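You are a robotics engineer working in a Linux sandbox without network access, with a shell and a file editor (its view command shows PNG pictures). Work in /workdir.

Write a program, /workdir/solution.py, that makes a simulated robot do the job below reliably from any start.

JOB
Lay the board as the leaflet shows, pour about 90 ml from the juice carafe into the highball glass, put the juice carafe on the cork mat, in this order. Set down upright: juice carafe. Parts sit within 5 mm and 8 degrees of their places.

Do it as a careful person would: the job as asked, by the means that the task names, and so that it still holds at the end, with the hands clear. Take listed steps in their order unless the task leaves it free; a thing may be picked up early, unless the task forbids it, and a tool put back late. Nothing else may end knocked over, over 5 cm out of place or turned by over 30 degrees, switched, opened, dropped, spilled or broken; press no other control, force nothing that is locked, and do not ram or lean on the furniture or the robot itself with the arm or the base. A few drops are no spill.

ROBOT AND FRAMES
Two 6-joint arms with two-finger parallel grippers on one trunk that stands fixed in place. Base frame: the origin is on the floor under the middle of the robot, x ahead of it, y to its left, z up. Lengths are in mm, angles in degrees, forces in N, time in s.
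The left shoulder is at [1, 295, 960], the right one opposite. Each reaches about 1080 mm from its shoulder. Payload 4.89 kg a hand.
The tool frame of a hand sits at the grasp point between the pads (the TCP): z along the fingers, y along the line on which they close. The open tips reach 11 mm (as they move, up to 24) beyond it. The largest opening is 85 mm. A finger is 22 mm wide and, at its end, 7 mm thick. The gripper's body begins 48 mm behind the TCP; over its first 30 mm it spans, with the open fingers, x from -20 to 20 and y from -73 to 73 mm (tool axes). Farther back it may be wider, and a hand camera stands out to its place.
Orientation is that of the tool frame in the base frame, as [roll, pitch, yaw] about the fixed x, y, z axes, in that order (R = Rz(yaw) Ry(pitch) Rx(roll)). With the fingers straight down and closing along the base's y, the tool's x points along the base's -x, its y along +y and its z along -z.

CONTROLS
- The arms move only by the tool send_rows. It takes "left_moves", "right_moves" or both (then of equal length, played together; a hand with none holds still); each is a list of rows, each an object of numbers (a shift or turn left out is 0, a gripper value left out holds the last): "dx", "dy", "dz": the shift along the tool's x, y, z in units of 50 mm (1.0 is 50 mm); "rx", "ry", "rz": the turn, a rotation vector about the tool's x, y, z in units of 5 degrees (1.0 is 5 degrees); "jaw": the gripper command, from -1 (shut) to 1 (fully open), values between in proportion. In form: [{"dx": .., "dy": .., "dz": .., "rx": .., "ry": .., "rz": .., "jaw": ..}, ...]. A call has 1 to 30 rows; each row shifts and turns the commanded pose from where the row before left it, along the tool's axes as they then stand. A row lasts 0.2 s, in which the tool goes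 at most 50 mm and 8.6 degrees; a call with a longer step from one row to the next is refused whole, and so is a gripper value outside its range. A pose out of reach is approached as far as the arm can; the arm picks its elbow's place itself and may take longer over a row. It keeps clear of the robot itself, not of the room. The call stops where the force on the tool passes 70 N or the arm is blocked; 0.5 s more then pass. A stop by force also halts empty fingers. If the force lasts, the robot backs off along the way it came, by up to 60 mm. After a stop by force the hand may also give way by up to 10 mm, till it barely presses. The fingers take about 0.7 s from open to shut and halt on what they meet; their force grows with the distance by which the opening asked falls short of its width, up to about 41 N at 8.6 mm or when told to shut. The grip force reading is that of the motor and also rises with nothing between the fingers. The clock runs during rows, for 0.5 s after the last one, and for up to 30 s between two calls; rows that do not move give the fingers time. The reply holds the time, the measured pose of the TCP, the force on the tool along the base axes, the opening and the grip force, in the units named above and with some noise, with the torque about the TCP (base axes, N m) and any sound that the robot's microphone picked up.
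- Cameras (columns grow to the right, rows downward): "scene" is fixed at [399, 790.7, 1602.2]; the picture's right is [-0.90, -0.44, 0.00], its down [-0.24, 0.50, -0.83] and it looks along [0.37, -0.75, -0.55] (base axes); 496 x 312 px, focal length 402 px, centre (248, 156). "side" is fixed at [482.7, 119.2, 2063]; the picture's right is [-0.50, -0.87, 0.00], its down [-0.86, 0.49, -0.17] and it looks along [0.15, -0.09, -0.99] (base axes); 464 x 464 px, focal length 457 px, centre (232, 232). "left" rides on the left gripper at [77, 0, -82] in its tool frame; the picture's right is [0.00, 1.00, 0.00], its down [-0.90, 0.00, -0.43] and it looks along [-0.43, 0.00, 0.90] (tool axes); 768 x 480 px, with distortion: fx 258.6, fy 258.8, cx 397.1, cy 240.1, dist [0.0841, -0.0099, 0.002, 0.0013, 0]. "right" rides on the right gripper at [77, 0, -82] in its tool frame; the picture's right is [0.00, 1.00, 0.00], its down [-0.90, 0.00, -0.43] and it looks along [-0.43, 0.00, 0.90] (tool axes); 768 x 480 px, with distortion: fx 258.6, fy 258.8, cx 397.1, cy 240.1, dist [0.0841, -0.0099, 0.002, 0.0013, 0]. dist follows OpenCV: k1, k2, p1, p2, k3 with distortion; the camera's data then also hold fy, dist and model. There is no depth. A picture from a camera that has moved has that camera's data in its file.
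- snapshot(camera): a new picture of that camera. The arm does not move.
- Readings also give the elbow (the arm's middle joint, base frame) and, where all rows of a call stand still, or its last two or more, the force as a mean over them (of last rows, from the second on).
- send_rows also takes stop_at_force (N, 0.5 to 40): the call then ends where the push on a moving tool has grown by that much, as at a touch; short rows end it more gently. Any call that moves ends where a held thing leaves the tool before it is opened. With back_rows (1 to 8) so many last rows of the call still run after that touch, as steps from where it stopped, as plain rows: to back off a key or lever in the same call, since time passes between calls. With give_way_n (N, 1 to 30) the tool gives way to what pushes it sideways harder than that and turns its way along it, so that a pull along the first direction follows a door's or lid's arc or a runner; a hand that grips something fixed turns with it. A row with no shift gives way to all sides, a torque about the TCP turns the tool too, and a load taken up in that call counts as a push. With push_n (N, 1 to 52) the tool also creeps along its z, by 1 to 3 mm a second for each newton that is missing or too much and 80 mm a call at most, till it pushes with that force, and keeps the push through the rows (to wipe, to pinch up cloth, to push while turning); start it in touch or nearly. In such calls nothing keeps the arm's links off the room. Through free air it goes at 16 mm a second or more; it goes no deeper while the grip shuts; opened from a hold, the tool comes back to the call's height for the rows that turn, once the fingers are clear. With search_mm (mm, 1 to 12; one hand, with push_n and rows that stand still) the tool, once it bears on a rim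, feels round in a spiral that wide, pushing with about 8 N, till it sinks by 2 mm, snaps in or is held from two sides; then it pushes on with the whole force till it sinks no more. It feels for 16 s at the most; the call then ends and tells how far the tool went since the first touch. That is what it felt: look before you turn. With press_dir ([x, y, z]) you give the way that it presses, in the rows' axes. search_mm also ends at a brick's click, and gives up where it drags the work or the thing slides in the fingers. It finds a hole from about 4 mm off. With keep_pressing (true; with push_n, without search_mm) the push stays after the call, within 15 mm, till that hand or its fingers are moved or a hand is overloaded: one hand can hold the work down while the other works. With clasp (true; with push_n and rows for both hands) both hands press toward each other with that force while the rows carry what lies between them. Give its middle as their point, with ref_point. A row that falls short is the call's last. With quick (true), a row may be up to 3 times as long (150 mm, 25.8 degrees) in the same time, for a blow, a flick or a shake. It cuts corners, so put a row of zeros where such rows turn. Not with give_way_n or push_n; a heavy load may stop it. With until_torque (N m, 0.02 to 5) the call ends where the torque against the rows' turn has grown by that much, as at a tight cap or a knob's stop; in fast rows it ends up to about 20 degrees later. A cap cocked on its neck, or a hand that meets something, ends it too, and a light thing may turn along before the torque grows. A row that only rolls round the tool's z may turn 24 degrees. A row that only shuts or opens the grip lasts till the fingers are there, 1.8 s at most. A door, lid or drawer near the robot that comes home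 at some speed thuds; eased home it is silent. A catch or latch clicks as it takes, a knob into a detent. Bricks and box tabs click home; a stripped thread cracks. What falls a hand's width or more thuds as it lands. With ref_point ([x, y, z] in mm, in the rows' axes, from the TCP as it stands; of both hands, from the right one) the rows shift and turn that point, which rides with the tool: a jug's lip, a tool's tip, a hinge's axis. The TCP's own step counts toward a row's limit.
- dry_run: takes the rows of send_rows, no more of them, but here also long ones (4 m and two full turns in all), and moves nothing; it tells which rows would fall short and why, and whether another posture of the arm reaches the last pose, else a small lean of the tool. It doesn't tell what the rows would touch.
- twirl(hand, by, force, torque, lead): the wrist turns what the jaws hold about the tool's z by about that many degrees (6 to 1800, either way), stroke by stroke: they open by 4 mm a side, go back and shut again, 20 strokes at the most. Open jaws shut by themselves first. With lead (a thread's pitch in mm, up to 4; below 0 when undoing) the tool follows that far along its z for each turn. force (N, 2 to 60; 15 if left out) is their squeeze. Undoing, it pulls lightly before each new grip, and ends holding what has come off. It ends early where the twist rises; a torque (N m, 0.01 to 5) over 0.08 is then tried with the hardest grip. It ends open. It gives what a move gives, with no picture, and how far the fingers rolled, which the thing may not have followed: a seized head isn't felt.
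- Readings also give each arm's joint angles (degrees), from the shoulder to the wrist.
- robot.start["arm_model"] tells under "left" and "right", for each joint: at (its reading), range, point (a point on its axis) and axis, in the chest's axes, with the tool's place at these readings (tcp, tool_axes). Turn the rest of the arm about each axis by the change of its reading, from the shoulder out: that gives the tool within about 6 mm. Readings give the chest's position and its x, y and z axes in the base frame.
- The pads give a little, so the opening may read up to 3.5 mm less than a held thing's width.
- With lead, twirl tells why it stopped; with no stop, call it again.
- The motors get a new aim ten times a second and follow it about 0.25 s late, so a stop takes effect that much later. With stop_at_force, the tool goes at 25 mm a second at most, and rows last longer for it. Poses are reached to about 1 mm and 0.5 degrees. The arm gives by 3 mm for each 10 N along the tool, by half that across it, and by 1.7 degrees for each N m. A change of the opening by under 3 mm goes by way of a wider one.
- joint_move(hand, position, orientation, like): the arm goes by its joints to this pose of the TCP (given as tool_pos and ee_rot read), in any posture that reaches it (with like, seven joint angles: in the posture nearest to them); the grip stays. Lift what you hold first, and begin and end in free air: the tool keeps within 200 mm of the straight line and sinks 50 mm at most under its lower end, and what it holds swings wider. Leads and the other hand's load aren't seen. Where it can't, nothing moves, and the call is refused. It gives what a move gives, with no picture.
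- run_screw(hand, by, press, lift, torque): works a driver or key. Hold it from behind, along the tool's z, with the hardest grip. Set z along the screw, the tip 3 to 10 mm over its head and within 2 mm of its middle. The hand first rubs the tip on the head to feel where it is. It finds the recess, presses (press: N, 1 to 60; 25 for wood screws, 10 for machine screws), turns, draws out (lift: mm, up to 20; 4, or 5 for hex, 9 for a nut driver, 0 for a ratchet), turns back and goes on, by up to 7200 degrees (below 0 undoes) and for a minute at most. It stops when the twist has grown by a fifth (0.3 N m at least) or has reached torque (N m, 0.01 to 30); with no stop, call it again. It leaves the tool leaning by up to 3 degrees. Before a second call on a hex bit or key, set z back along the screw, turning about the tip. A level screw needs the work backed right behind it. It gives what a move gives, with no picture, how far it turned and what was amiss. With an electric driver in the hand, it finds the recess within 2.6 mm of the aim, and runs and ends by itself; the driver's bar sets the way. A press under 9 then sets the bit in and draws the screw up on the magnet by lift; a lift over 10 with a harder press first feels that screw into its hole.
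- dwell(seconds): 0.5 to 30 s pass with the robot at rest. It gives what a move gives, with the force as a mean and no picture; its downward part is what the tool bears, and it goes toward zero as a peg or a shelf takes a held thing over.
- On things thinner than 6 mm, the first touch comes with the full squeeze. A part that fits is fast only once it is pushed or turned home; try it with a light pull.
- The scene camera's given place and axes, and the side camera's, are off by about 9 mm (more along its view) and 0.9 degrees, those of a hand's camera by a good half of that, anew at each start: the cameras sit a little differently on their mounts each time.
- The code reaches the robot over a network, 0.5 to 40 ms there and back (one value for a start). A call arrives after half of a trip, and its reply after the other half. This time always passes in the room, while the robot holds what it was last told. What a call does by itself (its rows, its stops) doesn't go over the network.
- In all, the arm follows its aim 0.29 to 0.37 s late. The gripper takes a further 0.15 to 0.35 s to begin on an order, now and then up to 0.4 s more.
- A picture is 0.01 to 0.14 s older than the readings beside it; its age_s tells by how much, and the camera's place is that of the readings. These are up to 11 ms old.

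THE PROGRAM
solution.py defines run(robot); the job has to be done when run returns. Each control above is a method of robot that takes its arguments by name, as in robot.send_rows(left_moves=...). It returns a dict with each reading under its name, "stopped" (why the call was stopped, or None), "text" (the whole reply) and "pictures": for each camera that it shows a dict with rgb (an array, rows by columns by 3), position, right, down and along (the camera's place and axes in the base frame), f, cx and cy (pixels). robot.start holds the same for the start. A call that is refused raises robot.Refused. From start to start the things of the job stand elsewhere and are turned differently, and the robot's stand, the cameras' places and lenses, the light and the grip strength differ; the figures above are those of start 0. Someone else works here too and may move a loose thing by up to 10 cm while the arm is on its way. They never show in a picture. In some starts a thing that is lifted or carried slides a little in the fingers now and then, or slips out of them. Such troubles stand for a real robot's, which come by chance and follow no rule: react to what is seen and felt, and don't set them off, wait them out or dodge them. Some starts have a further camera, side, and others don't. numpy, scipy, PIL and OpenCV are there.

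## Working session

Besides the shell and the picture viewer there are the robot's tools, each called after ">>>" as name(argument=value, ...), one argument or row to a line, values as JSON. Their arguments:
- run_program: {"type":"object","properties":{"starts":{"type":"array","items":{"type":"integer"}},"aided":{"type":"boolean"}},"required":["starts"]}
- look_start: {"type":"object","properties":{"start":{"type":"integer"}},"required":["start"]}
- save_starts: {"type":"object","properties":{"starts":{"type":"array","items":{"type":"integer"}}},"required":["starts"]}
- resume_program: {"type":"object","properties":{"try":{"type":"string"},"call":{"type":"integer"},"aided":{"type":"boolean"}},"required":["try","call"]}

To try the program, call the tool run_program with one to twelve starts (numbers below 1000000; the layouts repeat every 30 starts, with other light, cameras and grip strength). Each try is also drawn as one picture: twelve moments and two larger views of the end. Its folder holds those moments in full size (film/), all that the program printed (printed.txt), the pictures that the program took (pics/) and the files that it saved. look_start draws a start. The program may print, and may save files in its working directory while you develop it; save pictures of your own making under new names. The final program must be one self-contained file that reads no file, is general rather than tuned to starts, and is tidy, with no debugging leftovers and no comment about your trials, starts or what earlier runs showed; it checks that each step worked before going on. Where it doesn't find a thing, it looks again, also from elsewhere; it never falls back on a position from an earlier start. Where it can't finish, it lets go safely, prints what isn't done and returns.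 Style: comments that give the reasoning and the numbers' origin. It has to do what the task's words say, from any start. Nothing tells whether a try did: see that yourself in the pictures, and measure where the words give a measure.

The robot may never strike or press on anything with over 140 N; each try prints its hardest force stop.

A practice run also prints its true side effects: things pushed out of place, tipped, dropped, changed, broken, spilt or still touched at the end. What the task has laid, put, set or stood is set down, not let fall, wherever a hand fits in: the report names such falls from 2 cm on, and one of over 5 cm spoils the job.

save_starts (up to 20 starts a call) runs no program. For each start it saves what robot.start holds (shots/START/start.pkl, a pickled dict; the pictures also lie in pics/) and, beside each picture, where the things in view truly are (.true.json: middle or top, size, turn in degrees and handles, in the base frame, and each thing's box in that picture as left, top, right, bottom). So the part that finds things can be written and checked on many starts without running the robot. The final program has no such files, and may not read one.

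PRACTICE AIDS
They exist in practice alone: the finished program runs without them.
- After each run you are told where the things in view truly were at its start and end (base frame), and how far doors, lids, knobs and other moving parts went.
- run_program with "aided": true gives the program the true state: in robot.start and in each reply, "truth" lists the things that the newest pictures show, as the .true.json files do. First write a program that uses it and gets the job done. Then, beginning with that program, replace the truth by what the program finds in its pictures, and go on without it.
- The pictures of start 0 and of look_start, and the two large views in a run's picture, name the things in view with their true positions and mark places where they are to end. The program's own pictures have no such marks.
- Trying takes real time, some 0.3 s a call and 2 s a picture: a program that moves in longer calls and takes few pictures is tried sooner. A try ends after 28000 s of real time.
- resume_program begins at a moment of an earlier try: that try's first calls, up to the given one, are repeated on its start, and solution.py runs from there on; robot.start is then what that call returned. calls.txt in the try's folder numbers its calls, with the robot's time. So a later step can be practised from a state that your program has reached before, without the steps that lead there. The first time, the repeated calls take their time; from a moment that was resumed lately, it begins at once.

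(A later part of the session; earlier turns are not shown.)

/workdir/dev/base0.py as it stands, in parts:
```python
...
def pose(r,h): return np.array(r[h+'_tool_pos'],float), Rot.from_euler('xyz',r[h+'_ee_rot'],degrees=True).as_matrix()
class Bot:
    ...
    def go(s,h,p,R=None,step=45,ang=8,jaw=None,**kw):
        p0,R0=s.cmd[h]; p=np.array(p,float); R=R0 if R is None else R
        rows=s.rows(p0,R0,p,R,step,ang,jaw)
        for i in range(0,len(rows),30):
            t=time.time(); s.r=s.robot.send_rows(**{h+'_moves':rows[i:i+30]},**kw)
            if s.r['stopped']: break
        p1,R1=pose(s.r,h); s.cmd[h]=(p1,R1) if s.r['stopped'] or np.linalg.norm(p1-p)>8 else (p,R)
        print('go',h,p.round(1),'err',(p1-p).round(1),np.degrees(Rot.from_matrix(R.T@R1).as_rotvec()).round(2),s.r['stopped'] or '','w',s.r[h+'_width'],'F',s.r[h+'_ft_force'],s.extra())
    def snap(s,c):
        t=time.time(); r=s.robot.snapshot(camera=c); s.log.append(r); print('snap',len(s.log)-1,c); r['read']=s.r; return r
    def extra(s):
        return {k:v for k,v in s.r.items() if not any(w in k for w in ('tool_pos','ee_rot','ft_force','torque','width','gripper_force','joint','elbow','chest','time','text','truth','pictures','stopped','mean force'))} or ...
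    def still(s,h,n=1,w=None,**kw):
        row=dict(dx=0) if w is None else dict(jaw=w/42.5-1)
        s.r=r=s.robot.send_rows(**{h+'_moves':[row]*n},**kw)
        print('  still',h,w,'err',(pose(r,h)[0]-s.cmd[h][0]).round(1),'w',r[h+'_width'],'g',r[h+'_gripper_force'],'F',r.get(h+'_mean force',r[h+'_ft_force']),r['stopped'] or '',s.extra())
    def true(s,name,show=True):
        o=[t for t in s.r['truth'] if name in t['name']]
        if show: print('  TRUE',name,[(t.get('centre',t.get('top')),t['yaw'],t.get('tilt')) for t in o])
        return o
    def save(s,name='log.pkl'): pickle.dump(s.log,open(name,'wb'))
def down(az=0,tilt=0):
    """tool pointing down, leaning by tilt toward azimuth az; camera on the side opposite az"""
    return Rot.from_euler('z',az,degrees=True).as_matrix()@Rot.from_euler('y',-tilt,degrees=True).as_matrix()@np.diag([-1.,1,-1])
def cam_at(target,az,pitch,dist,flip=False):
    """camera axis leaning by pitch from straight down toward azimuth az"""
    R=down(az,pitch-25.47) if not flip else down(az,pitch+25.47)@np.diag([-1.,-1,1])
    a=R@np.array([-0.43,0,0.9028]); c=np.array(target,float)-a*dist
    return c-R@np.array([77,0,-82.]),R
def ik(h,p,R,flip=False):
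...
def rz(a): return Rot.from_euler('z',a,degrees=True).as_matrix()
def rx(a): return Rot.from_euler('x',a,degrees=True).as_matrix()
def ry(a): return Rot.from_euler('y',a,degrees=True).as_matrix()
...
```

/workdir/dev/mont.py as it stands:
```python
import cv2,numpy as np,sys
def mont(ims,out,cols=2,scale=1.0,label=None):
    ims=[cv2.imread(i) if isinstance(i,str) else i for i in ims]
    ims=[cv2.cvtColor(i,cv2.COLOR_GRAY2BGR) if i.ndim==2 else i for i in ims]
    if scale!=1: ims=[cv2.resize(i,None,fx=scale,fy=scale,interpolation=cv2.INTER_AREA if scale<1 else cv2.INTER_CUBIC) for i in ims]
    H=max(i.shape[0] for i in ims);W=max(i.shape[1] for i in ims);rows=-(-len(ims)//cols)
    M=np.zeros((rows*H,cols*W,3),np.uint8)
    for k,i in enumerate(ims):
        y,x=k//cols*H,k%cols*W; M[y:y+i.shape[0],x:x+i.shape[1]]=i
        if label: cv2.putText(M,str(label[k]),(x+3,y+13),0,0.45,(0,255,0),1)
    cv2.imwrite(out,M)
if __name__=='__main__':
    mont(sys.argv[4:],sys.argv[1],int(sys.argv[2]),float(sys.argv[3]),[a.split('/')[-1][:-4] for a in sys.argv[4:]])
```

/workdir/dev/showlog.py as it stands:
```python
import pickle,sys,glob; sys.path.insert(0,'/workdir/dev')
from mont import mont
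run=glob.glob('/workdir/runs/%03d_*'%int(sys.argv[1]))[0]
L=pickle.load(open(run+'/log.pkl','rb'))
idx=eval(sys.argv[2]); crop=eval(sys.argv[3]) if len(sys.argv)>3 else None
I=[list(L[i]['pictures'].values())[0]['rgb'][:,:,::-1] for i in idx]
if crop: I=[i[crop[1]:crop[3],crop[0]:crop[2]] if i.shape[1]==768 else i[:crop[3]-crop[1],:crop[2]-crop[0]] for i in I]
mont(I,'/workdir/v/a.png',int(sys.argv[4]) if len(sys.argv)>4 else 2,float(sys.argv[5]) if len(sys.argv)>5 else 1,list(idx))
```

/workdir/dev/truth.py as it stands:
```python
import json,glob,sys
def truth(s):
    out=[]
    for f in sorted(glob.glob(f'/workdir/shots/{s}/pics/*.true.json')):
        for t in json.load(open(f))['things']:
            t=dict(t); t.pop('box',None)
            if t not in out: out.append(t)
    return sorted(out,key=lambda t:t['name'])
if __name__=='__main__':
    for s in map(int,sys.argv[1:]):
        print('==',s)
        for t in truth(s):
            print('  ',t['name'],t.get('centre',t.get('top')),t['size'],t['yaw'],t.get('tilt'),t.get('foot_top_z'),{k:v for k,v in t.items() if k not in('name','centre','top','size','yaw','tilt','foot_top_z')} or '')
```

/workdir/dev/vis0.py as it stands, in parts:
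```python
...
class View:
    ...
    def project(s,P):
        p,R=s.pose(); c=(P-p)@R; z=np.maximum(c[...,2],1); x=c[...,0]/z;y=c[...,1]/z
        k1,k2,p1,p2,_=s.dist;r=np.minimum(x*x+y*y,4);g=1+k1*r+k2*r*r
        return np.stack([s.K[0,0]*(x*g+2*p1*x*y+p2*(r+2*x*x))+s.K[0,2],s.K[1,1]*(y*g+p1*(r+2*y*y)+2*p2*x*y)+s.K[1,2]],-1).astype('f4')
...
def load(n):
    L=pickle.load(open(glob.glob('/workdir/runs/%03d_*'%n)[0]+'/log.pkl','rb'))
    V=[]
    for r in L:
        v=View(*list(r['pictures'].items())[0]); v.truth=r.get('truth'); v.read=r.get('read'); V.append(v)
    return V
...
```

View /workdir/v/a.png

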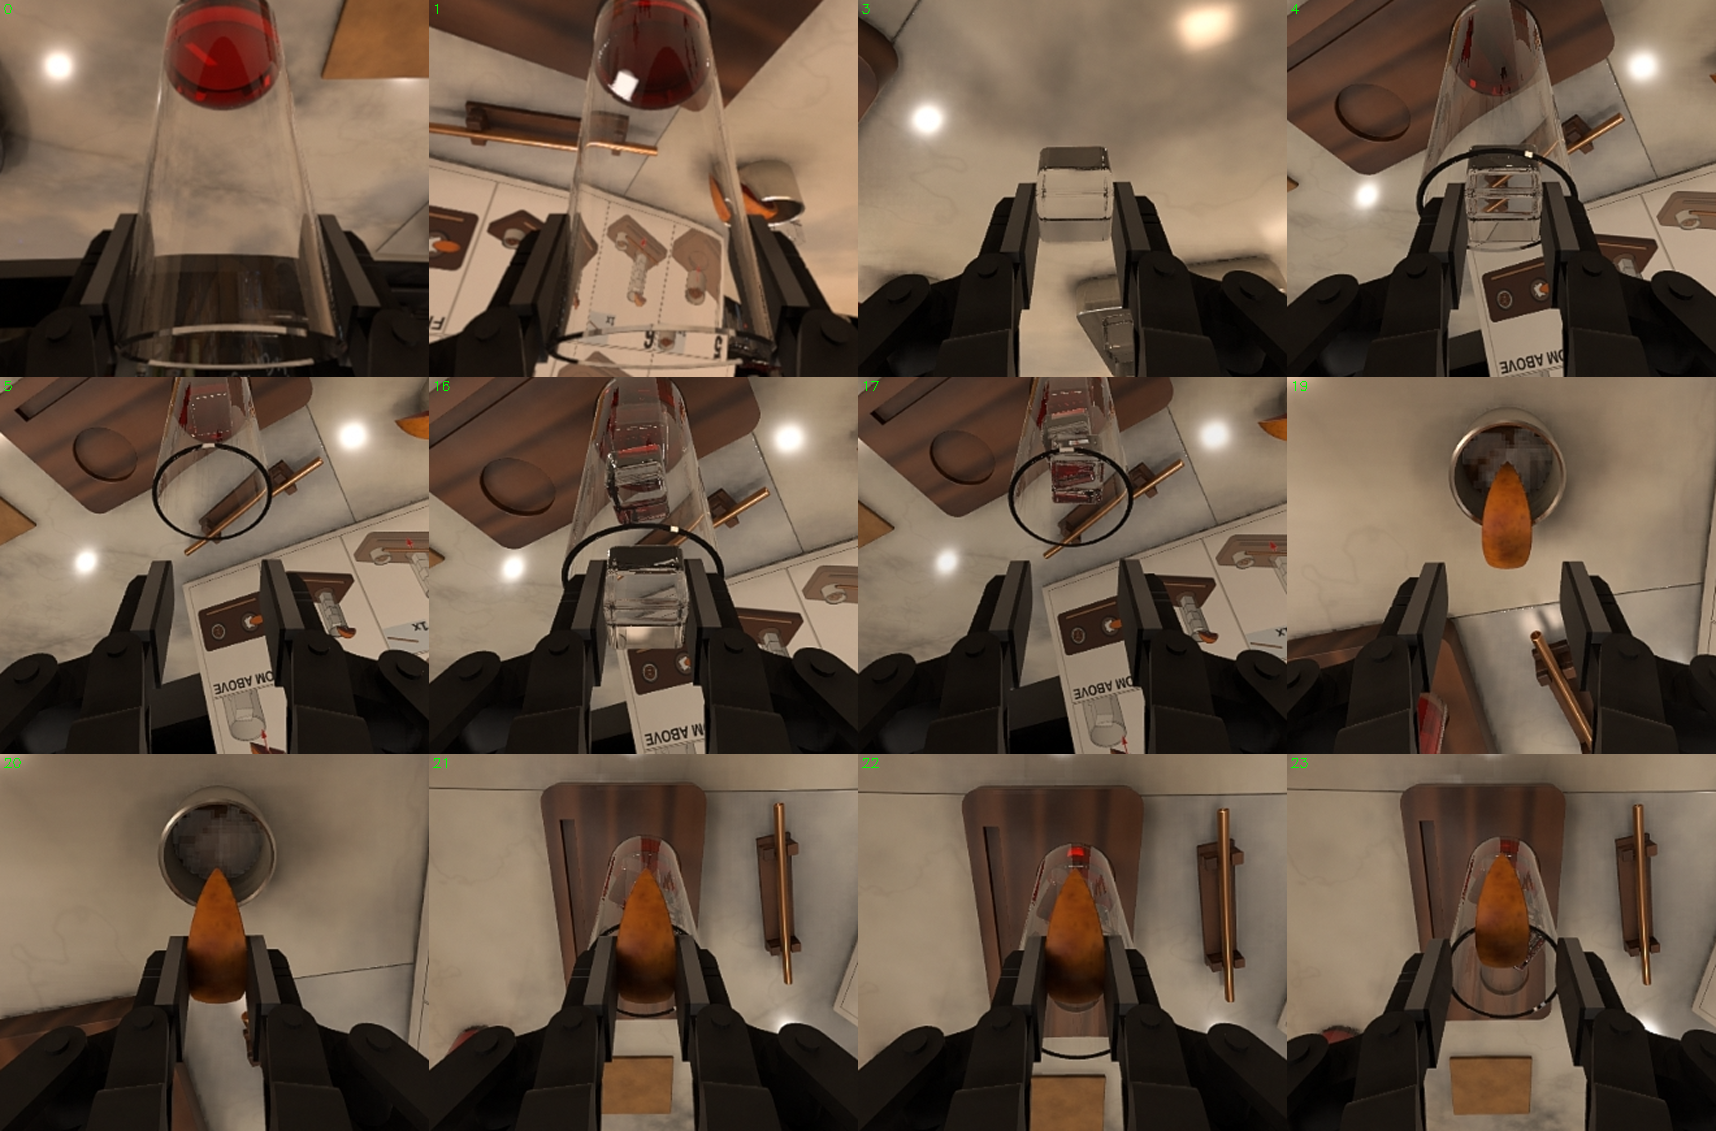

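```bash
cd /workdir; grep -v ^snap runs/008_start18/printed.txt | sed -n '10p;17,27p' | cut -c1-260
cat dev/base0.py > solution.py; cat >> solution.py <<'E'
def run(robot):
    b=Bot(robot)
    B,by=np.array([719,-12,956.]),-89
    def onb(x,y,z): return np.r_[(B+rz(by)@[x,y,0])[:2],z]
    def at(c,z): return np.r_[c[:2],z]
    def land(h,p,f=3):
        b.go(h,p+Z*12,step=20); b.snap(h); b.go(h,b.cmd[h][0]-Z*17,step=2,stop_at_force=f); print('   LANDED',(pose(b.r,h)[0]-p).round(1)); b.still(h,3)
    h='right'
    c=np.array([545,-281.]); R=down(-60,0)
    b.go(h,[500,-350,1250],R); b.go(h,at(c,1100),R); b.go(h,at(c,979),step=20); b.still(h,1,47); b.go(h,at(c,1140),step=15); b.still(h,10); b.snap(h)
    G=onb(62,16,960)
    b.go(h,G+Z*180,down(0,0),step=25); land(h,G+Z*34); b.still(h,1,65); b.go(h,G+Z*150,step=20); b.snap(h); b.true('ramekin')
    b.go(h,[600,-185,1200]); c=np.array([547,-185.]); b.go(h,at(c,1150),down(-49),jaw=1); b.go(h,at(c,1075),step=20); b.still(h,1,0); b.go(h,at(c,1090),step=10);  b.still(h,15); b.snap(h)
    c=np.array([600,-330.]); b.go(h,at(c,1090),down(91),step=10); land(h,at(c,1075),5); b.still(h,1,85); b.go(h,at(c,1200)); b.snap(h); b.true('carafe')
    b.go(h,[500,-400,1200],down(40,30))
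    h='left'; c=np.array([859,5.]); R=down(-77,30)
    b.go(h,[780,100,1200],R,jaw=-.4); p=at(c,965)-R[:,2]*20; print(ik(h,p,R),ik(h,p+Z*60,R))
    R=rz(-77)@rx(20)@down(0,0)
    if R[0,2]<0: R=rz(-77)@rx(-20)@down(0,0)
    p=at(c,965)-R[:,2]*21.5; print(ik(h,p,R),ik(h,p+Z*60,R))
    b.go(h,p+Z*60+[0,150,0],R); b.go(h,p+Z*60,R); b.snap(h); b.go(h,p,step=10); b.still(h,1,3); b.go(h,p+Z*40,step=10); b.snap(h); b.true('straw')
    b.go(h,p+Z*60+[-30,200,0],R); b.go(h,[700,200,1200],down(by))
    p=onb(0,-46,964+21.5); b.go(h,p+Z*200); land(h,p); b.snap(h); b.true('straw'); b.still(h,1,16);  b.go(h,p+Z*60,step=20); b.snap(h); b.true('straw'); b.go(h,p+Z*200)
    b.go(h,[500,250,1250],down(-40),jaw=1)
    b.save()
E
```

```text
go right [ 734.4   38.8 1083.6] err [-0.  -0.1  3.4] [ 0.12  0.1  -0.18] stopped in row 7 (right hand): the force on the tool changed by as much as was asked; the commanded pose now lies on the row's line, as far along as the tool got w 58.8 F [-0.2, 0.4, -2.7
go left [ 632.   178.1 1124.5] err [1.1 1.7 1.9] [0.03 0.3  0.1 ]  w 55.0 F [0.1, 0.2, 0.6] 
go left [632.  178.1 974.5] err [ 1.1 -2.7 13.1] [-0.17  4.2  -0.29]  w 55.0 F [5.2, -1.5, 26.1] 
  still left 23 err [ 0.5  0.1 -0.1] w 27.9 g 19.1 F [4.53, -0.51, 25.16]  
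go left [ 632.   178.1 1034.5] err [ -4.   -0.2 -13. ] [ 0.27 -4.    0.29]  w 27.9 F [0.2, -0.2, 0.7] 
go left [ 632.   178.1 1160. ] err [0.5 0.3 0.6] [-0.1  0.   0. ]  w 27.9 F [-0.5, 0.6, -0.4] 
go left [ 730.5   40.3 1162.5] err [-0.9 -0.5 -0.6] [-0.4  0.   0. ]  w 27.9 F [-0.2, 0.2, -0.7] 
  still left None err [-0.8 -0.3 -0.9] w 27.9 g 18.6 F [0.23, 0.28, -0.01]  
go left [ 731.4   40.7 1163.3] err [-0.3 -0.8 -0.7] [-0.53  0.1  -0.1 ]  w 27.9 F [-0.2, -0.5, 0.1] 
go left [ 731.4   40.7 1118.3] err [0.6 0.3 5.1] [-0.9 -0.2 -0. ]  w 27.9 F [0.8, 0.1, 9.7] 
  still left 33 err [0.6 0.2 5.1] w 32.7 g 0.0 F [0.17, -0.15, 0.41]  {'heard': 'thud'}
go left [ 730.5   40.3 1177.5] err [ 0.8  0.3 -0.5] [-0.53 -0.1  -0.1 ]  w 33.1 F [-0.3, -1.0, 0.1] 
```

>>> resume_program(
  try="runs/008_start18",
  call=118,
  aided=true,
)

```text
start 18: the program ran to its end; ended at 228 s after 52 calls; force stops 0; side effects: none; picture: runs/009_start18/film.png
truly, at the start (base frame, mm): serving board middle [719.0, -12.0, 956.0], turned -89.0 degrees; highball glass middle [694.0, -390.0, 1017.0], turned 140.0 degrees; large ice cube middle [635.0, 181.0, 959.0], turned 134.0 degrees; large ice cube middle [909.0, 293.0, 959.0], turned 177.0 degrees; large ice cube middle [675.0, 376.0, 963.0], turned 163.0 degrees; large ice cube middle [767.0, 367.0, 963.0], turned 64.0 degrees; notched orange wedge middle [838.0, 184.0, 983.0], turned -101.0 degrees; almond ramekin middle [545.0, -281.0, 962.0], turned -51.0 degrees; copper straw middle [859.0, 5.0, 965.0], turned -77.0 degrees; juice carafe middle [547.0, -185.0, 1018.0], turned 41.0 degrees; cork mat top [720.0, -260.0, 950.0], turned -90.0 degrees; rocks glass middle [510.0, 110.0, 1002.0], turned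 -79.0 degrees
truly, at the end (base frame, mm): serving board middle [719.0, -12.0, 956.0], turned -89.0 degrees; highball glass middle [734.0, 39.0, 1032.0], turned 166.0 degrees; large ice cube middle [740.0, 35.0, 986.0], turned 67.0 degrees; large ice cube middle [727.0, 43.0, 1014.0], turned 154.0 degrees; large ice cube middle [736.0, 36.0, 1042.0], turned 161.0 degrees; large ice cube middle [739.0, 40.0, 1070.0], turned 58.0 degrees; notched orange wedge middle [733.0, 66.0, 1103.0], turned -90.0 degrees; almond ramekin middle [736.0, -74.0, 977.0], turned 9.0 degrees; copper straw middle [672.0, -12.0, 964.0], turned -89.0 degrees; juice carafe middle [600.0, -332.0, 1018.0], turned -179.0 degrees; cork mat top [720.0, -260.0, 950.0], turned -90.0 degrees; rocks glass middle [510.0, 110.0, 1002.0], turned -78.0 degrees; cork mat middle [720.0, -260.0, 948.0], turned -90.0 degrees; ice pan middle [726.0, 400.0, 958.0], turned -121.0 degrees

snap 5 right
  TRUE carafe [([600.0, -332.0, 1018.0], -179.0, 0)]
go right [ 500. -400. 1200.] err [-1.   0.2 -1.3] [0.4  0.1  0.35]  w 85.5 F [-0.3, 0.0, 0.3] 
go left [ 780.  100. 1200.] err [ 1.5 -2.7 -0.2] [ 0.2   0.1  -0.17]  w 25.7 F [-0.1, -0.1, -0.1] 
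[ 11.08799053  50.14449885   0.          49.16308374 112.56683719
  62.84109559 -62.69576579] [ 11.08799053  49.09369352   0.          42.2712017  104.62414983
  62.84109559 -62.69576579]
[ 22.22025405  52.39749623   0.          42.75706882 111.71400208
 101.37620685 -56.44058656] [ 22.22025405  52.20549461   0.          34.33496452 103.09989617
 101.37620685 -56.44058656]
go left [ 851.8  153.3 1045.2] err [-1.1 -0.1 -0. ] [ 0.2  -0.22  0.03]  w 25.7 F [0.7, 0.6, -0.7] 
go left [ 851.8    3.3 1045.2] err [1.5 2.1 0.9] [ 0.1  -0.13  0.06]  w 25.7 F [0.3, -0.6, 0.6] 
snap 6 left
go left [851.8   3.3 985.2] err [ 1.4 -0.7  0.5] [ 0.1  -0.13  0.06]  w 25.7 F [0.2, -0.3, -0.2] 
  still left 3 err [ 1.4 -0.7  0.5] w 7.9 g 25.8 F [0.15, -0.14, 0.02]  
go left [ 851.8    3.3 1025.2] err [ 0.2  0.5 -0.2] [ 0.1  -0.13  0.06]  w 7.9 F [-0.4, 0.4, 0.3] 
snap 7 left
  TRUE straw [([859.0, 6.0, 1004.0], -77.0, 1), ([860.0, 5.0, 955.0], -77.0, 0)]
go left [ 821.8  203.3 1045.2] err [ 1.3 -2.2 -0.4] [ 0.   -0.22  0.03]  w 7.3 F [0.0, 0.7, 0.4] 
go left [ 700.  200. 1200.] err [-0.7  1.2 -0.1] [-0.2 -0.1  0.1]  w 7.3 F [0.2, -0.2, 0.1] 
go left [ 673.   -12.8 1185.5] err [-0.3 -1.3  1.4] [-0.   0.1  0.1]  w 7.3 F [0.4, -0.2, -0.3] 
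go left [673.  -12.8 997.5] err [ 0.4 -0.7  2. ] [ 0.1 -0.1  0.1]  w 7.3 F [0.2, 0.0, 0.6] 
snap 8 left
go left [673.  -12.8 980.5] err [ 0.5  0.2 10.6] [ 0.  -0.1  0.1] stopped in row 6 (left hand): the force on the tool changed by as much as was asked; the commanded pose now lies on the row's line, as far along as the tool got w 7.3 F [-0.1, -0.7, 0.9] 
   LANDED [0.5 0.2 5.6]
  still left None err [0.  0.1 0. ] w 7.3 g 25.9 F [-0.05, -0.24, -0.05]  
snap 9 left
  TRUE straw [([673.0, -12.0, 969.0], -89.0, 23), ([860.0, 5.0, 955.0], -77.0, 0)]
  still left 16 err [0.  0.1 0. ] w 15.6 g 0.0 F [-0.01, -0.03, 0.03]  
go left [ 673.   -12.8 1045.5] err [-0.6 -2.  -1.2] [0. 0. 0.]  w 15.6 F [0.5, -0.3, -0.9] 
snap 10 left
  TRUE straw [([672.0, -12.0, 964.0], -89.0, 7), ([860.0, 5.0, 955.0], -77.0, 0)]
go left [ 673.   -12.8 1185.5] err [-1.  -1.6 -1.8] [-0.1  0.   0. ]  w 15.6 F [-0.2, 0.1, 0.2] 
go left [ 500.  250. 1250.] err [-0.9 -0.2  0.8] [ 0.  -0.1  0.1]  w 85.0 F [-0.2, 0.7, -0.3]
```

```bash
cd /workdir; grep -v ^snap runs/009_start18/printed.txt | sed -n '1,28p' | grep -v '^go' | cut -c1-160; tail -1 runs/009_start18/calls.txt
cat dev/base0.py > solution.py; cat >> solution.py <<'E'
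def run(robot):
    b=Bot(robot)
    def at(c,z): return np.r_[c[:2],z]
    def weigh(s=3):
        r=b.r=robot.dwell(seconds=s); print('   W',r['time'],r['right_mean force'],b.extra())
    h='right'; c=np.array([600,-332.]); R=down(35,45); p=at(c,1090-26)
    b.go('left',*cam_at([734,30,1080],-15,72,230)); b.snap('left')
    b.go(h,p-R[:,2]*40+Z*40,R); weigh(); b.snap(h); b.go(h,p,step=15); b.still(h,1,0); b.go(h,p+Z*15,step=10); weigh(6); weigh(6); b.snap(h); b.true('carafe')
    O=rz(91); lip=at(c,1090)+O@[36,0,0]; gp=O.T@(p-lip); gR=O.T@R
    def P(t,dz=0):
        Q=rz(91)@ry(t); L=np.array([734,39-19,1105+14+dz]); return L+Q@gp,Q@gR
    b.go(h,p+Z*80,step=15); b.go(h,P(0,70)[0]-[0,60,0],step=20)
    b.go(h,*P(35,45),ang=3,step=10); b.snap('left')
    for t in np.arange(48,80,2.):
        print(t,ik(h,*P(t)).round()); b.go(h,*P(t,max(0,56-t)*1.2),ang=1); b.snap('left'); weigh(2); weigh(3); b.true('carafe')
        if t==48: w0=b.r['right_mean force'][2]
        if b.r['right_mean force'][2]-w0>0.85: break
    b.snap(h)
    b.go(h,*P(50,10),ang=3); b.go(h,*P(35,45),ang=3); b.go(h,P(0,70)[0]-[0,60,0],P(0)[1],ang=3,step=10); weigh(6); weigh(6); b.snap(h); b.snap('left'); b.true('cube'); b.true('wedge')
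    b.save()
E
```

```text
  still right 47 err [ 0.4 -1.   0.1] w 50.6 g 12.1 F [-0.01, -0.06, 0.21]  
  still right None err [ 0.5 -1.5 -0.9] w 50.6 g 12.6 F [-0.1, -0.12, -0.68]  
   LANDED [ 1.6 -1.   0.2]
  still right None err [-1.   0.5 -0.1] w 50.6 g 12.7 F [0.34, 0.01, 0.37]  
  still right 65 err [-1.   0.5 -0.1] w 65.0 g 0.1 F [0.09, -0.03, -0.09]  
  TRUE ramekin [([736.0, -74.0, 977.0], 9.0, 0)]
  still right 0 err [-0.4 -1.   1.8] w 57.5 g 32.9 F [0.44, 0.19, 0.02]  
  still right None err [-0.6  0.1  0.1] w 57.5 g 33.0 F [0.24, -0.22, -3.56]  
   LANDED [ 0.4 -0.6  1.8]
  still right None err [0. 0. 0.] w 57.5 g 32.0 F [0.09, -0.08, -2.79]  
  still right 85 err [0. 0. 0.] w 85.5 g 0.1 F [0.03, -0.08, -0.74]  
  TRUE carafe [([600.0, -332.0, 1018.0], -179.0, 0)]
170 228.3 s send_rows
```

```bash
cd /workdir; sed -i "s/b.go('left',\*cam_at(\[734,30,1080\],-15,72,230))/b.go('left',*cam_at([734,30,1060],-112,72,250))/" solution.py; python3 -c "
exec(open('dev/base0.py').read()); p,R=cam_at([734,30,1060],-112,72,250); print(p,ik('left',p,R))"
```

```text
[ 780.92745608  146.14952961 1136.72705283] [  -1.67795214   46.80518432    0.           29.72343223   53.56929063
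   48.34526287 -122.51316237]
```

>>> resume_program(
  try="runs/009_start18",
  call=170,
  aided=true,
)

```text
start 18: the program ran to its end; ended at 386 s after 79 calls; force stops 0; side effects: dr juice is still touched; picture: runs/010_start18/film.png
truly, at the start (base frame, mm): serving board middle [719.0, -12.0, 956.0], turned -89.0 degrees; highball glass middle [694.0, -390.0, 1017.0], turned 140.0 degrees; large ice cube middle [635.0, 181.0, 959.0], turned 134.0 degrees; large ice cube middle [909.0, 293.0, 959.0], turned 177.0 degrees; large ice cube middle [675.0, 376.0, 963.0], turned 163.0 degrees; large ice cube middle [767.0, 367.0, 963.0], turned 64.0 degrees; notched orange wedge middle [838.0, 184.0, 983.0], turned -101.0 degrees; almond ramekin middle [545.0, -281.0, 962.0], turned -51.0 degrees; copper straw middle [859.0, 5.0, 965.0], turned -77.0 degrees; juice carafe middle [547.0, -185.0, 1018.0], turned 41.0 degrees; cork mat top [720.0, -260.0, 950.0], turned -90.0 degrees; rocks glass middle [510.0, 110.0, 1002.0], turned -79.0 degrees
truly, at the end (base frame, mm): serving board middle [719.0, -12.0, 956.0], turned -89.0 degrees; highball glass middle [734.0, 39.0, 1032.0], turned 166.0 degrees; notched orange wedge middle [733.0, 66.0, 1103.0], turned -90.0 degrees; almond ramekin middle [736.0, -74.0, 977.0], turned 9.0 degrees; copper straw middle [671.0, -12.0, 964.0], turned -89.0 degrees; juice carafe middle [734.0, -77.0, 1116.0], turned -179.0 degrees; cork mat top [720.0, -260.0, 950.0], turned -90.0 degrees; garnish cup middle [843.0, 209.0, 965.0], turned -101.0 degrees; straw rest middle [860.0, 5.0, 955.0], turned -77.0 degrees; cork mat middle [720.0, -260.0, 948.0], turned -90.0 degrees; drink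 leaflet middle [1046.0, 75.0, 1078.0], turned -93.0 degrees; rocks glass middle [510.0, 110.0, 1002.0], turned -78.0 degrees; ice pan middle [726.0, 400.0, 958.0], turned -121.0 degrees
4 [0.0, -0.07, -3.49] 
  TRUE carafe [([735.0, -61.0, 1115.0], -179.0, 60)]
62.0 [ 33.  34.   0.  63. 118. 133. -31.]
go right [ 734.7  -19.9 1138.6] err [-0.1 -0.3  0.2] [ 0.04 -0.06 -0.08]  w 56.9 F [-0.6, 0.6, -3.9] 
snap 11 left
   W 319.2 [-0.02, 0.1, -3.64] 
   W 322.7 [0.06, -0.08, -3.53] 
  TRUE carafe [([735.0, -61.0, 1118.0], -179.0, 62)]
64.0 [ 33.  35.   0.  62. 117. 135. -31.]
go right [ 734.7  -19.1 1140. ] err [ 0.  -0.6  0. ] [-0.04 -0.23  0.2 ]  w 56.9 F [-0.6, -0.4, -3.4] 
snap 12 left
   W 326.4 [0.01, -0.08, -3.36] 
   W 330.0 [0.01, 0.0, -3.43] 
  TRUE carafe [([735.0, -62.0, 1120.0], -179.0, 64)]
66.0 [ 34.  35.   0.  61. 116. 136. -32.]
go right [ 734.7  -18.4 1141.3] err [-0.6 -0.7  0.6] [ 0.19 -0.02  0.02]  w 56.9 F [-0.2, 0.5, -3.7] 
snap 13 left
   W 333.5 [-0.08, 0.04, -3.25] 
   W 337.0 [0.06, 0.15, -3.18] 
  TRUE carafe [([735.0, -62.0, 1123.0], -179.0, 66)]
68.0 [ 34.  36.   0.  60. 115. 138. -32.]
go right [ 734.7  -17.6 1142.6] err [-0.7 -0.6 -0.1] [ 0.02 -0.17  0.04]  w 56.9 F [0.1, 0.3, -3.8] 
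snap 14 left
   W 340.8 [0.0, 0.08, -3.26] 
   W 344.3 [0.05, 0.05, -3.28] 
  TRUE carafe [([734.0, -61.0, 1126.0], -179.0, 68)]
70.0 [ 35.  36.   0.  60. 114. 140. -32.]
go right [ 734.6  -16.7 1143.9] err [ 1.1 -0.6 -0.6] [-0.08 -0.13  0.09]  w 56.9 F [0.0, 0.6, -2.9] 
snap 15 left
   W 347.8 [0.05, 0.15, -2.96] 
   W 351.4 [-0.09, 0.06, -3.07] 
  TRUE carafe [([736.0, -61.0, 1128.0], -179.0, 70)]
72.0 [ 35.  37.   0.  59. 112. 142. -32.]
go right [ 734.6  -15.8 1145.2] err [ 0.4 -0.5 -0.6] [ 0.12 -0.05  0.04]  w 56.9 F [0.4, -0.5, -3.5] 
snap 16 left
   W 355.1 [0.09, 0.08, -2.91] 
   W 358.6 [-0.1, -0.01, -2.92] 
  TRUE carafe [([735.0, -61.0, 1131.0], -179.0, 72)]
74.0 [ 35.  38.   0.  58. 111. 143. -32.]
go right [ 734.6  -14.9 1146.4] err [ 1.  -0.1 -0.5] [-0.08 -0.   -0.04]  w 56.9 F [-0.2, 0.4, -3.4] 
snap 17 left
   W 362.2 [0.03, 0.04, -2.64] 
   W 365.7 [0.0, 0.02, -2.7] 
  TRUE carafe [([736.0, -60.0, 1134.0], -179.0, 74)]
snap 18 right
go right [ 734.8  -23.1 1139.9] err [ 0.3 -1.   0.4] [-0.18  0.11 -0.06]  w 56.9 F [0.4, -0.2, -2.7] 
go right [ 734.8  -24.4 1163.4] err [-0.7 -0.2 -0.7] [ 0.1  -0.14 -0.12]  w 56.9 F [-0.4, -0.3, -2.3] 
go right [ 734.6  -76.  1163. ] err [-0.  -0.6 -0.8] [ 0.04 -0.1   0.14]  w 56.9 F [-0.1, 0.3, -1.7] 
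   W 379.3 [0.01, 0.0, -2.66] 
   W 385.8 [0.07, 0.12, -2.7] 
snap 19 right
snap 20 left
  TRUE cube [([740.0, 39.0, 1070.0], 58.0, 1)]
  TRUE wedge [([733.0, 66.0, 1103.0], -90.0, 0)]
```

```bash
cd /workdir; grep -E '^   W|^[0-9]' runs/010_start18/printed.txt | awk '/W/{printf "%s ",$5} /^[0-9]/{printf "\n%s: ",$1}'; python3 dev/showlog.py 10 '[0,3,8,11,12,13,15,17,20,2,18,19]' '(270,110,530,390)' 4 1.7
```

```text
-0.01] -3.5] -3.6] 
48.0: -3.52] -3.72] 
50.0: -3.4] -3.61] 
52.0: -3.85] -3.68] 
54.0: -3.4] -3.53] 
56.0: -3.58] -3.75] 
58.0: -3.75] -3.65] 
60.0: -3.53] -3.49] 
62.0: -3.64] -3.53] 
64.0: -3.36] -3.43] 
66.0: -3.25] -3.18] 
68.0: -3.26] -3.28] 
70.0: -2.96] -3.07] 
72.0: -2.91] -2.92] 
74.0: -2.64] -2.7] -2.66] -2.7] 
```

View /workdir/v/a.png

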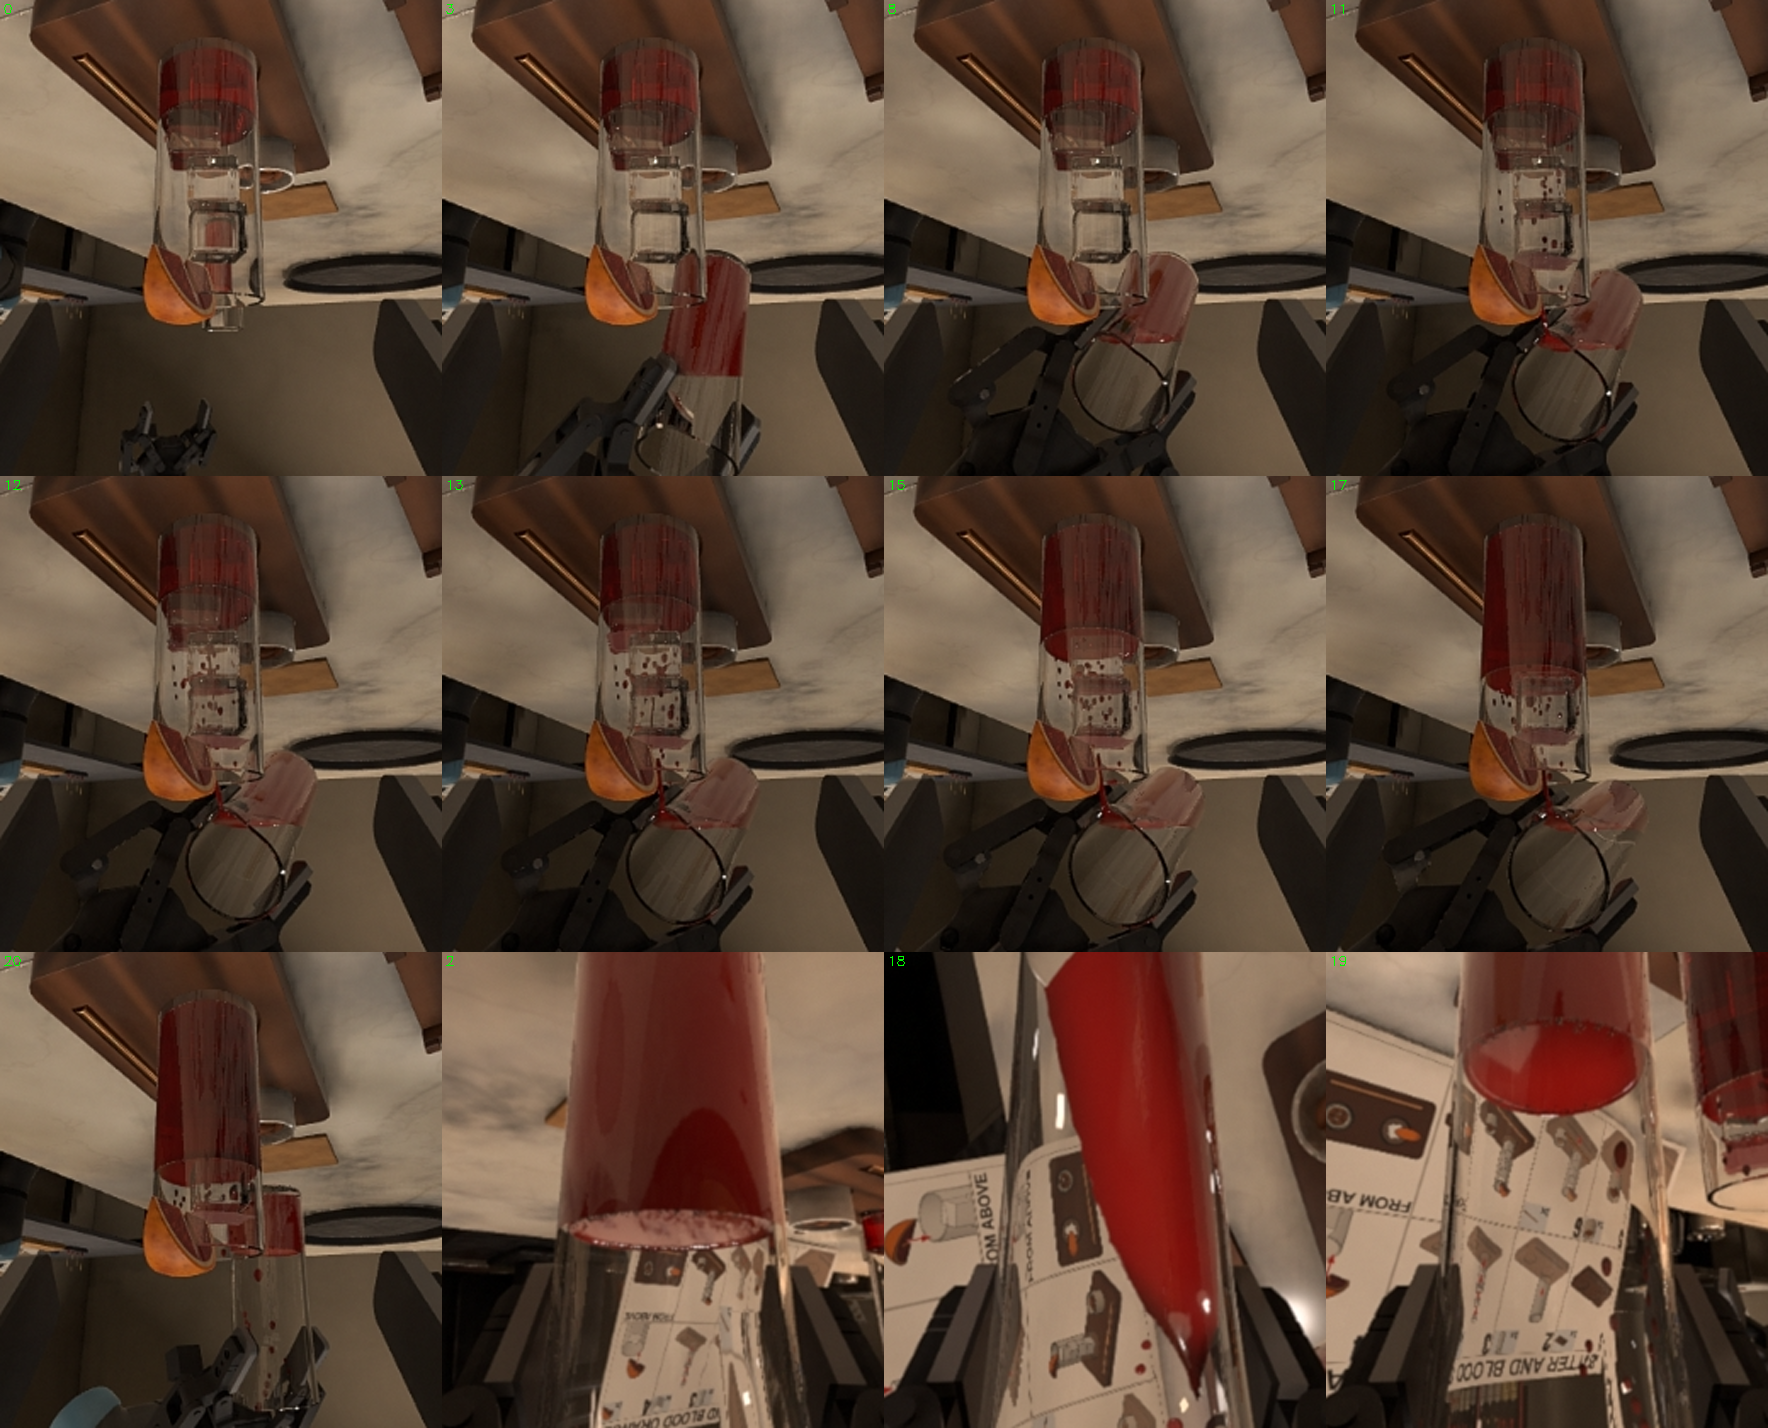

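```bash
cd /workdir
mkdir -p dev/parts; cat > dev/parts/1_geometry.py <<'E'
"""Lay the serving board as the leaflet shows, pour 90 ml of juice, put the carafe on the mat.

The leaflet's steps: the highball glass into the larger recess, four ice cubes into the glass,
the orange wedge onto the rim (pointing at the board's nearer end), the almond ramekin into the
smaller recess, the straw into the groove.

The hand cameras are calibrated on the veins of the marble, and every thing is found by fitting
its known shape to their pictures. Each grip is chosen among many for reach and clearance, the
thing and its place are looked at again just before they are touched, and each step is checked.
Lengths are in mm, angles in degrees, forces in N; a pose is a 4 x 4 matrix in the base frame.
"""
from functools import cached_property, lru_cache
from itertools import combinations, product

import cv2
import numpy as np
from scipy.optimize import least_squares, minimize
from scipy.spatial.transform import Rotation

HANDS = ("left", "right")
UP = np.array([0.0, 0.0, 1.0])

# The furniture and the things, as measured in calibrated close-ups and by touch.
COUNTER = 945.0                  # height of the counter's top
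BOARD = (240.0, 130.0, 22.0)
SEAT = 15.0                      # floors of the recesses and the groove, over the counter
GLASS_SEAT, GLASS_SEAT_R = (-50.0, 16.0), 31.4      # in the board's frame
RAMEKIN_SEAT, RAMEKIN_SEAT_R = (62.0, 16.0), 27.8
GROOVE, GROOVE_SIZE = (0.0, -46.0), (187.0, 12.0)
MAT = (100.0, 100.0, 5.0)
PAN, PAN_FLOOR = (150.0, 150.0, 26.0), 4.0
REST = (120.0, 28.0, 21.0)
STRAW_LENGTH, STRAW_R, STRAW_ON_REST = 180.0, 4.0, 20.0
CUBE = 28.0
WEDGE = (58.0, 23.0, 31.0)       # along its straight edge, across the peel, edge to peel
WEDGE_LYING = 69.0               # its roll when it lies on a cut face
NOTCH = 17.5                     # how deep a rim goes into the wedge
SPOUT = 36.0                     # the carafe's lip, from its axis
LEAFLET, LEAFLET_LEAN = (420.0, 323.0), 35.0
ROUND = {                        # outer radius and height of what is round
    "glass": (29.5, 145.0), "carafe": (29.0, 145.0), "ramekin": (26.0, 34.0),
    "cup": (27.0, 40.0), "tumbler": (44.5, 115.0),
}


class Failed(Exception):
    """A step did not work; the message says what was seen or felt."""


# ---------------------------------------------------------------- poses

def shift(x=0.0, y=0.0, z=0.0):
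    pose = np.eye(4)
    pose[:3, 3] = x, y, z
    return pose


def spin(vector):
    """The turn about a rotation vector."""
    pose = np.eye(4)
    pose[:3, :3] = cv2.Rodrigues(np.radians(np.asarray(vector, float)))[0]
    return pose


def turn(axis, angle):
    return spin(angle * np.eye(3)["xyz".index(axis)])


def placed(x, y, z, yaw=0.0):
    return shift(x, y, z) @ turn("z", yaw)


def raised(pose, height):
    return shift(z=height) @ pose


def apply(pose, points):
    return np.asarray(points, float) @ pose[:3, :3].T + pose[:3, 3]


def between(a, b):
    """Pose b in the frame of pose a."""
    return np.linalg.inv(a) @ b


def turn_of(pose):
    return Rotation.from_matrix(pose[:3, :3]).as_rotvec(degrees=True)


def yaw_of(pose):
    return np.degrees(np.arctan2(pose[1, 0], pose[0, 0]))


def wrapped(angle, period=360.0):
    return (angle + period / 2) % period - period / 2


def length(vectors):
    return np.linalg.norm(vectors, axis=-1)


def apart(a, b):
    """Level distance between two poses."""
    return length(a[:2, 3] - b[:2, 3])


def sin(angle):
    return np.sin(np.radians(angle))


def cos(angle):
    return np.cos(np.radians(angle))


DOWN = np.diag([-1.0, 1.0, -1.0, 1.0])      # fingers down, closing along y, camera toward -x


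def leaning(lean, yaw):
    """The tool turned by yaw, its fingers then swung toward the level vector lean."""
    return spin([lean[1], -lean[0], 0.0]) @ turn("z", yaw) @ DOWN


def lean_and_yaw(pose):
    level = pose[:2, 2]
    lean = level / max(length(level), 1e-9) * np.degrees(np.arctan2(length(level), -pose[2, 2]))
    return lean, yaw_of(spin([-lean[1], lean[0], 0.0]) @ pose @ DOWN)


# ---------------------------------------------------------------- the robot's shape

# From robot.start["arm_model"], turned back to all joints at zero.
UPPER_ARM, FOREARM, WRIST_SIDE, WRIST_LINK, TOOL_LENGTH = 425.0, 392.0, 134.0, 100.0, 242.0
# The joints' ranges, cut where the arm nears a stretched elbow or a straight wrist.
JOINT_LOW = np.array([-120.0, -50.0, 7.0, -60.0, 18.0, -171.0])
JOINT_HIGH = np.array([120.0, 100.0, 152.0, 200.0, 162.0, 171.0])
WIDE_OPEN = 85.0
PAD_HALF = 11.0


def solve_arm(base, poses):
    """Joint angles (elbow up) for tool poses, and balls (x, y, z, radius) that cover the links.

    A pose beyond reach comes out with the elbow at 0, which is out of range."""
    side = np.sign(base[1])
    wrist = poses[:, :3, 3] - TOOL_LENGTH * poses[:, :3, 2] - base
    out = np.sqrt(np.maximum(wrist[:, 0] ** 2 + wrist[:, 1] ** 2 - WRIST_SIDE ** 2, 1.0))
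    heading = np.arctan2(wrist[:, 1], wrist[:, 0]) + np.arctan2(side * WRIST_SIDE, out)
    ahead = np.stack([np.cos(heading), np.sin(heading), 0 * out], 1)
    left = np.cross(UP, ahead)
    in_plane = np.stack([ahead, left, UP + 0 * left], 1) @ poses[:, :3, :3]
    x, z = in_plane[:, :, 0].T, in_plane[:, :, 2].T
    bend = np.arccos(np.clip(-side * z[1], -1, 1))
    pitch = np.arctan2(-z[0], -z[2])
    c, s = np.cos(pitch), np.sin(pitch)
    roll = np.arctan2(np.cos(bend) * (s * x[0] + c * x[2]) - side * np.sin(bend) * x[1],
                      s * x[2] - c * x[0])
    far, high = out - WRIST_LINK * c, wrist[:, 2] + WRIST_LINK * s
    elbow = np.arccos(np.clip((far ** 2 + high ** 2 - UPPER_ARM ** 2 - FOREARM ** 2)
                              / (2 * UPPER_ARM * FOREARM), -1, 1))
    shoulder = np.arctan2(far, high) - np.arctan2(FOREARM * np.sin(elbow),
                                                  UPPER_ARM + FOREARM * np.cos(elbow))
    joints = np.degrees(np.stack([-side * heading, shoulder, elbow,
                                  shoulder + elbow - pitch, bend, roll], 1))

    def point(forward, inward, up):
        return base + forward[:, None] * ahead - side * inward * left + up[:, None] * UP

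    ef, eh = UPPER_ARM * np.sin(shoulder), UPPER_ARM * np.cos(shoulder)
    balls = [(point(k * ef, 138, k * eh), 62) for k in (0.6, 0.8, 1.0)]
    balls += [(point(ef + k * (far - ef), 7, eh + k * (high - eh)), 62 if k < 0.3 else 46)
              for k in np.linspace(0, 1, 9)]
    balls += [(point(far, inward, high), 48) for inward in (-15, 50, 95, WRIST_SIDE)]
    balls += [(point(far + k * c, WRIST_SIDE, high - k * s), 48) for k in (-20, 50)]
    return joints, np.stack([np.c_[p, np.full(len(p), r)] for p, r in balls], 1)


def in_range(joints):
    return np.all((joints > JOINT_LOW) & (joints < JOINT_HIGH), -1)


def tip_reach(opening):
    """How far the fingertips stand beyond the TCP: they swing on links 57 mm long."""
    return np.sqrt(57.15 ** 2 - (opening / 2 - 5.5) ** 2) - 32.55


@lru_cache(maxsize=None)
def hand_balls(opening):
    """Balls (x, y, z, radius) in the tool frame: bare points on the fingers, coarser behind."""
    tip, pad = tip_reach(opening), opening / 2
    finger = [(x, pad + y, tip - z, 0) for x, y, z in
              product((-PAD_HALF, -4, 4, PAD_HALF), (0, 7.5), (0,))]
    finger += [(x, pad + y, tip - z, 0) for x, y, z in
               product((-PAD_HALF, PAD_HALF), (0, 7.5), (9, 18, 27, 36))]
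    finger += [(x, pad + 14, tip - z, 0) for x, z in product((-7, 0, 7), (5, 15, 25, 35))]
    for x in (-8, 8):
        finger.append((x, pad + 12, tip - 48, 11))
        finger += [(x, pad + 21 + k * (40 - 0.85 * pad - 5), tip - 52 - k * (tip + 24), 13)
                   for k in (0, 0.33, 0.67, 1)]
    finger += [(0, 20, -68, 20), (0, 35, -90, 22)]
    body = [(0, 0, -68, 20), (82, 0, -96, 23), (55, 0, -112, 12), (-36, 0, -98, 25)]
    body += [(0, 0, -z, 43) for z in (120, 150, 180, 210, 240, 265)]
    return np.vstack([finger, np.array(finger) * [1, -1, 1, 1], body])


def carried(poses, balls):
    """Balls given in the tool frame, at each of the poses."""
    centres = balls[:, :3] @ poses[:, :3, :3].transpose(0, 2, 1) + poses[:, None, :3, 3]
    return np.concatenate([centres, np.broadcast_to(balls[:, 3:], centres.shape[:2] + (1,))], 2)

E
cd dev; python3 - <<'E'
exec(open('parts/1_geometry.py').read())
import base0,pickle
from truth import truth
for h,s in(('left',1),('right',-1)):
    T=shift(600,100*s,1100)@leaning([20,-15],70); print(lean_and_yaw(T))
    print(solve_arm(np.array([60,420*s,960.]),T[None])[0].round(1),base0.ik(h,T[:3,3],T[:3,:3]).round(1))
from vis0 import View
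S={}
for s in range(30):
    d=pickle.load(open(f'../shots/{s}/start.pkl','rb'))
    for cam in ('scene','side'):
        v=View(cam,d['pictures'][cam]); im=np.log(v.rgb.astype('f4')+8); g=im.mean(2); a,b=np.percentile(g,[65,92]); w=np.median(im[(g>a)&(g<b)],0)
        S.setdefault('white',[]).append([np.exp(w.mean()),w[0]-w[1],w[1]-w[2]])
        for t in truth(s):
            if t['name'] in('serving board','cork mat'):
                c=np.array(t.get('centre',t.get('top'))); u=v.project(c).round().astype(int)
                k=np.median(im[u[1]-5:u[1]+6,u[0]-5:u[0]+6].reshape(-1,3),0)-w
                S.setdefault(t['name'],[]).append([k.mean(),k[0]-k[1],k[1]-k[2]])
for k in S: print(k,np.nanpercentile(S[k],[0,10,50,90,100],axis=0).T.round(2).tolist())
E
```

```text
(array([ 20., -15.]), np.float64(70.0))
[[ 14.7   5.3 100.1 128.7  80.8  86.6]] [ 14.7   5.3   0.  100.1 128.7  80.8  86.6]
(array([ 20., -15.]), np.float64(70.0))
[[ 26.8  13.3  87.6 112.6 112.3 -45.5]] [ 26.8  13.3   0.   87.6 112.6 112.3 -45.5]
white [[119.91, 141.36, 159.86, 184.37, 226.12], [0.05, 0.08, 0.12, 0.15, 0.16], [0.09, 0.13, 0.16, 0.18, 0.2]]
cork mat [[-0.72, -0.64, -0.58, -0.5, -0.42], [0.24, 0.25, 0.26, 0.27, 0.28], [0.3, 0.32, 0.33, 0.35, 0.36]]
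serving board [[-1.08, -0.92, -0.78, -0.7, -0.57], [0.14, 0.18, 0.26, 0.3, 0.33], [-0.01, 0.04, 0.1, 0.17, 0.23]]
```

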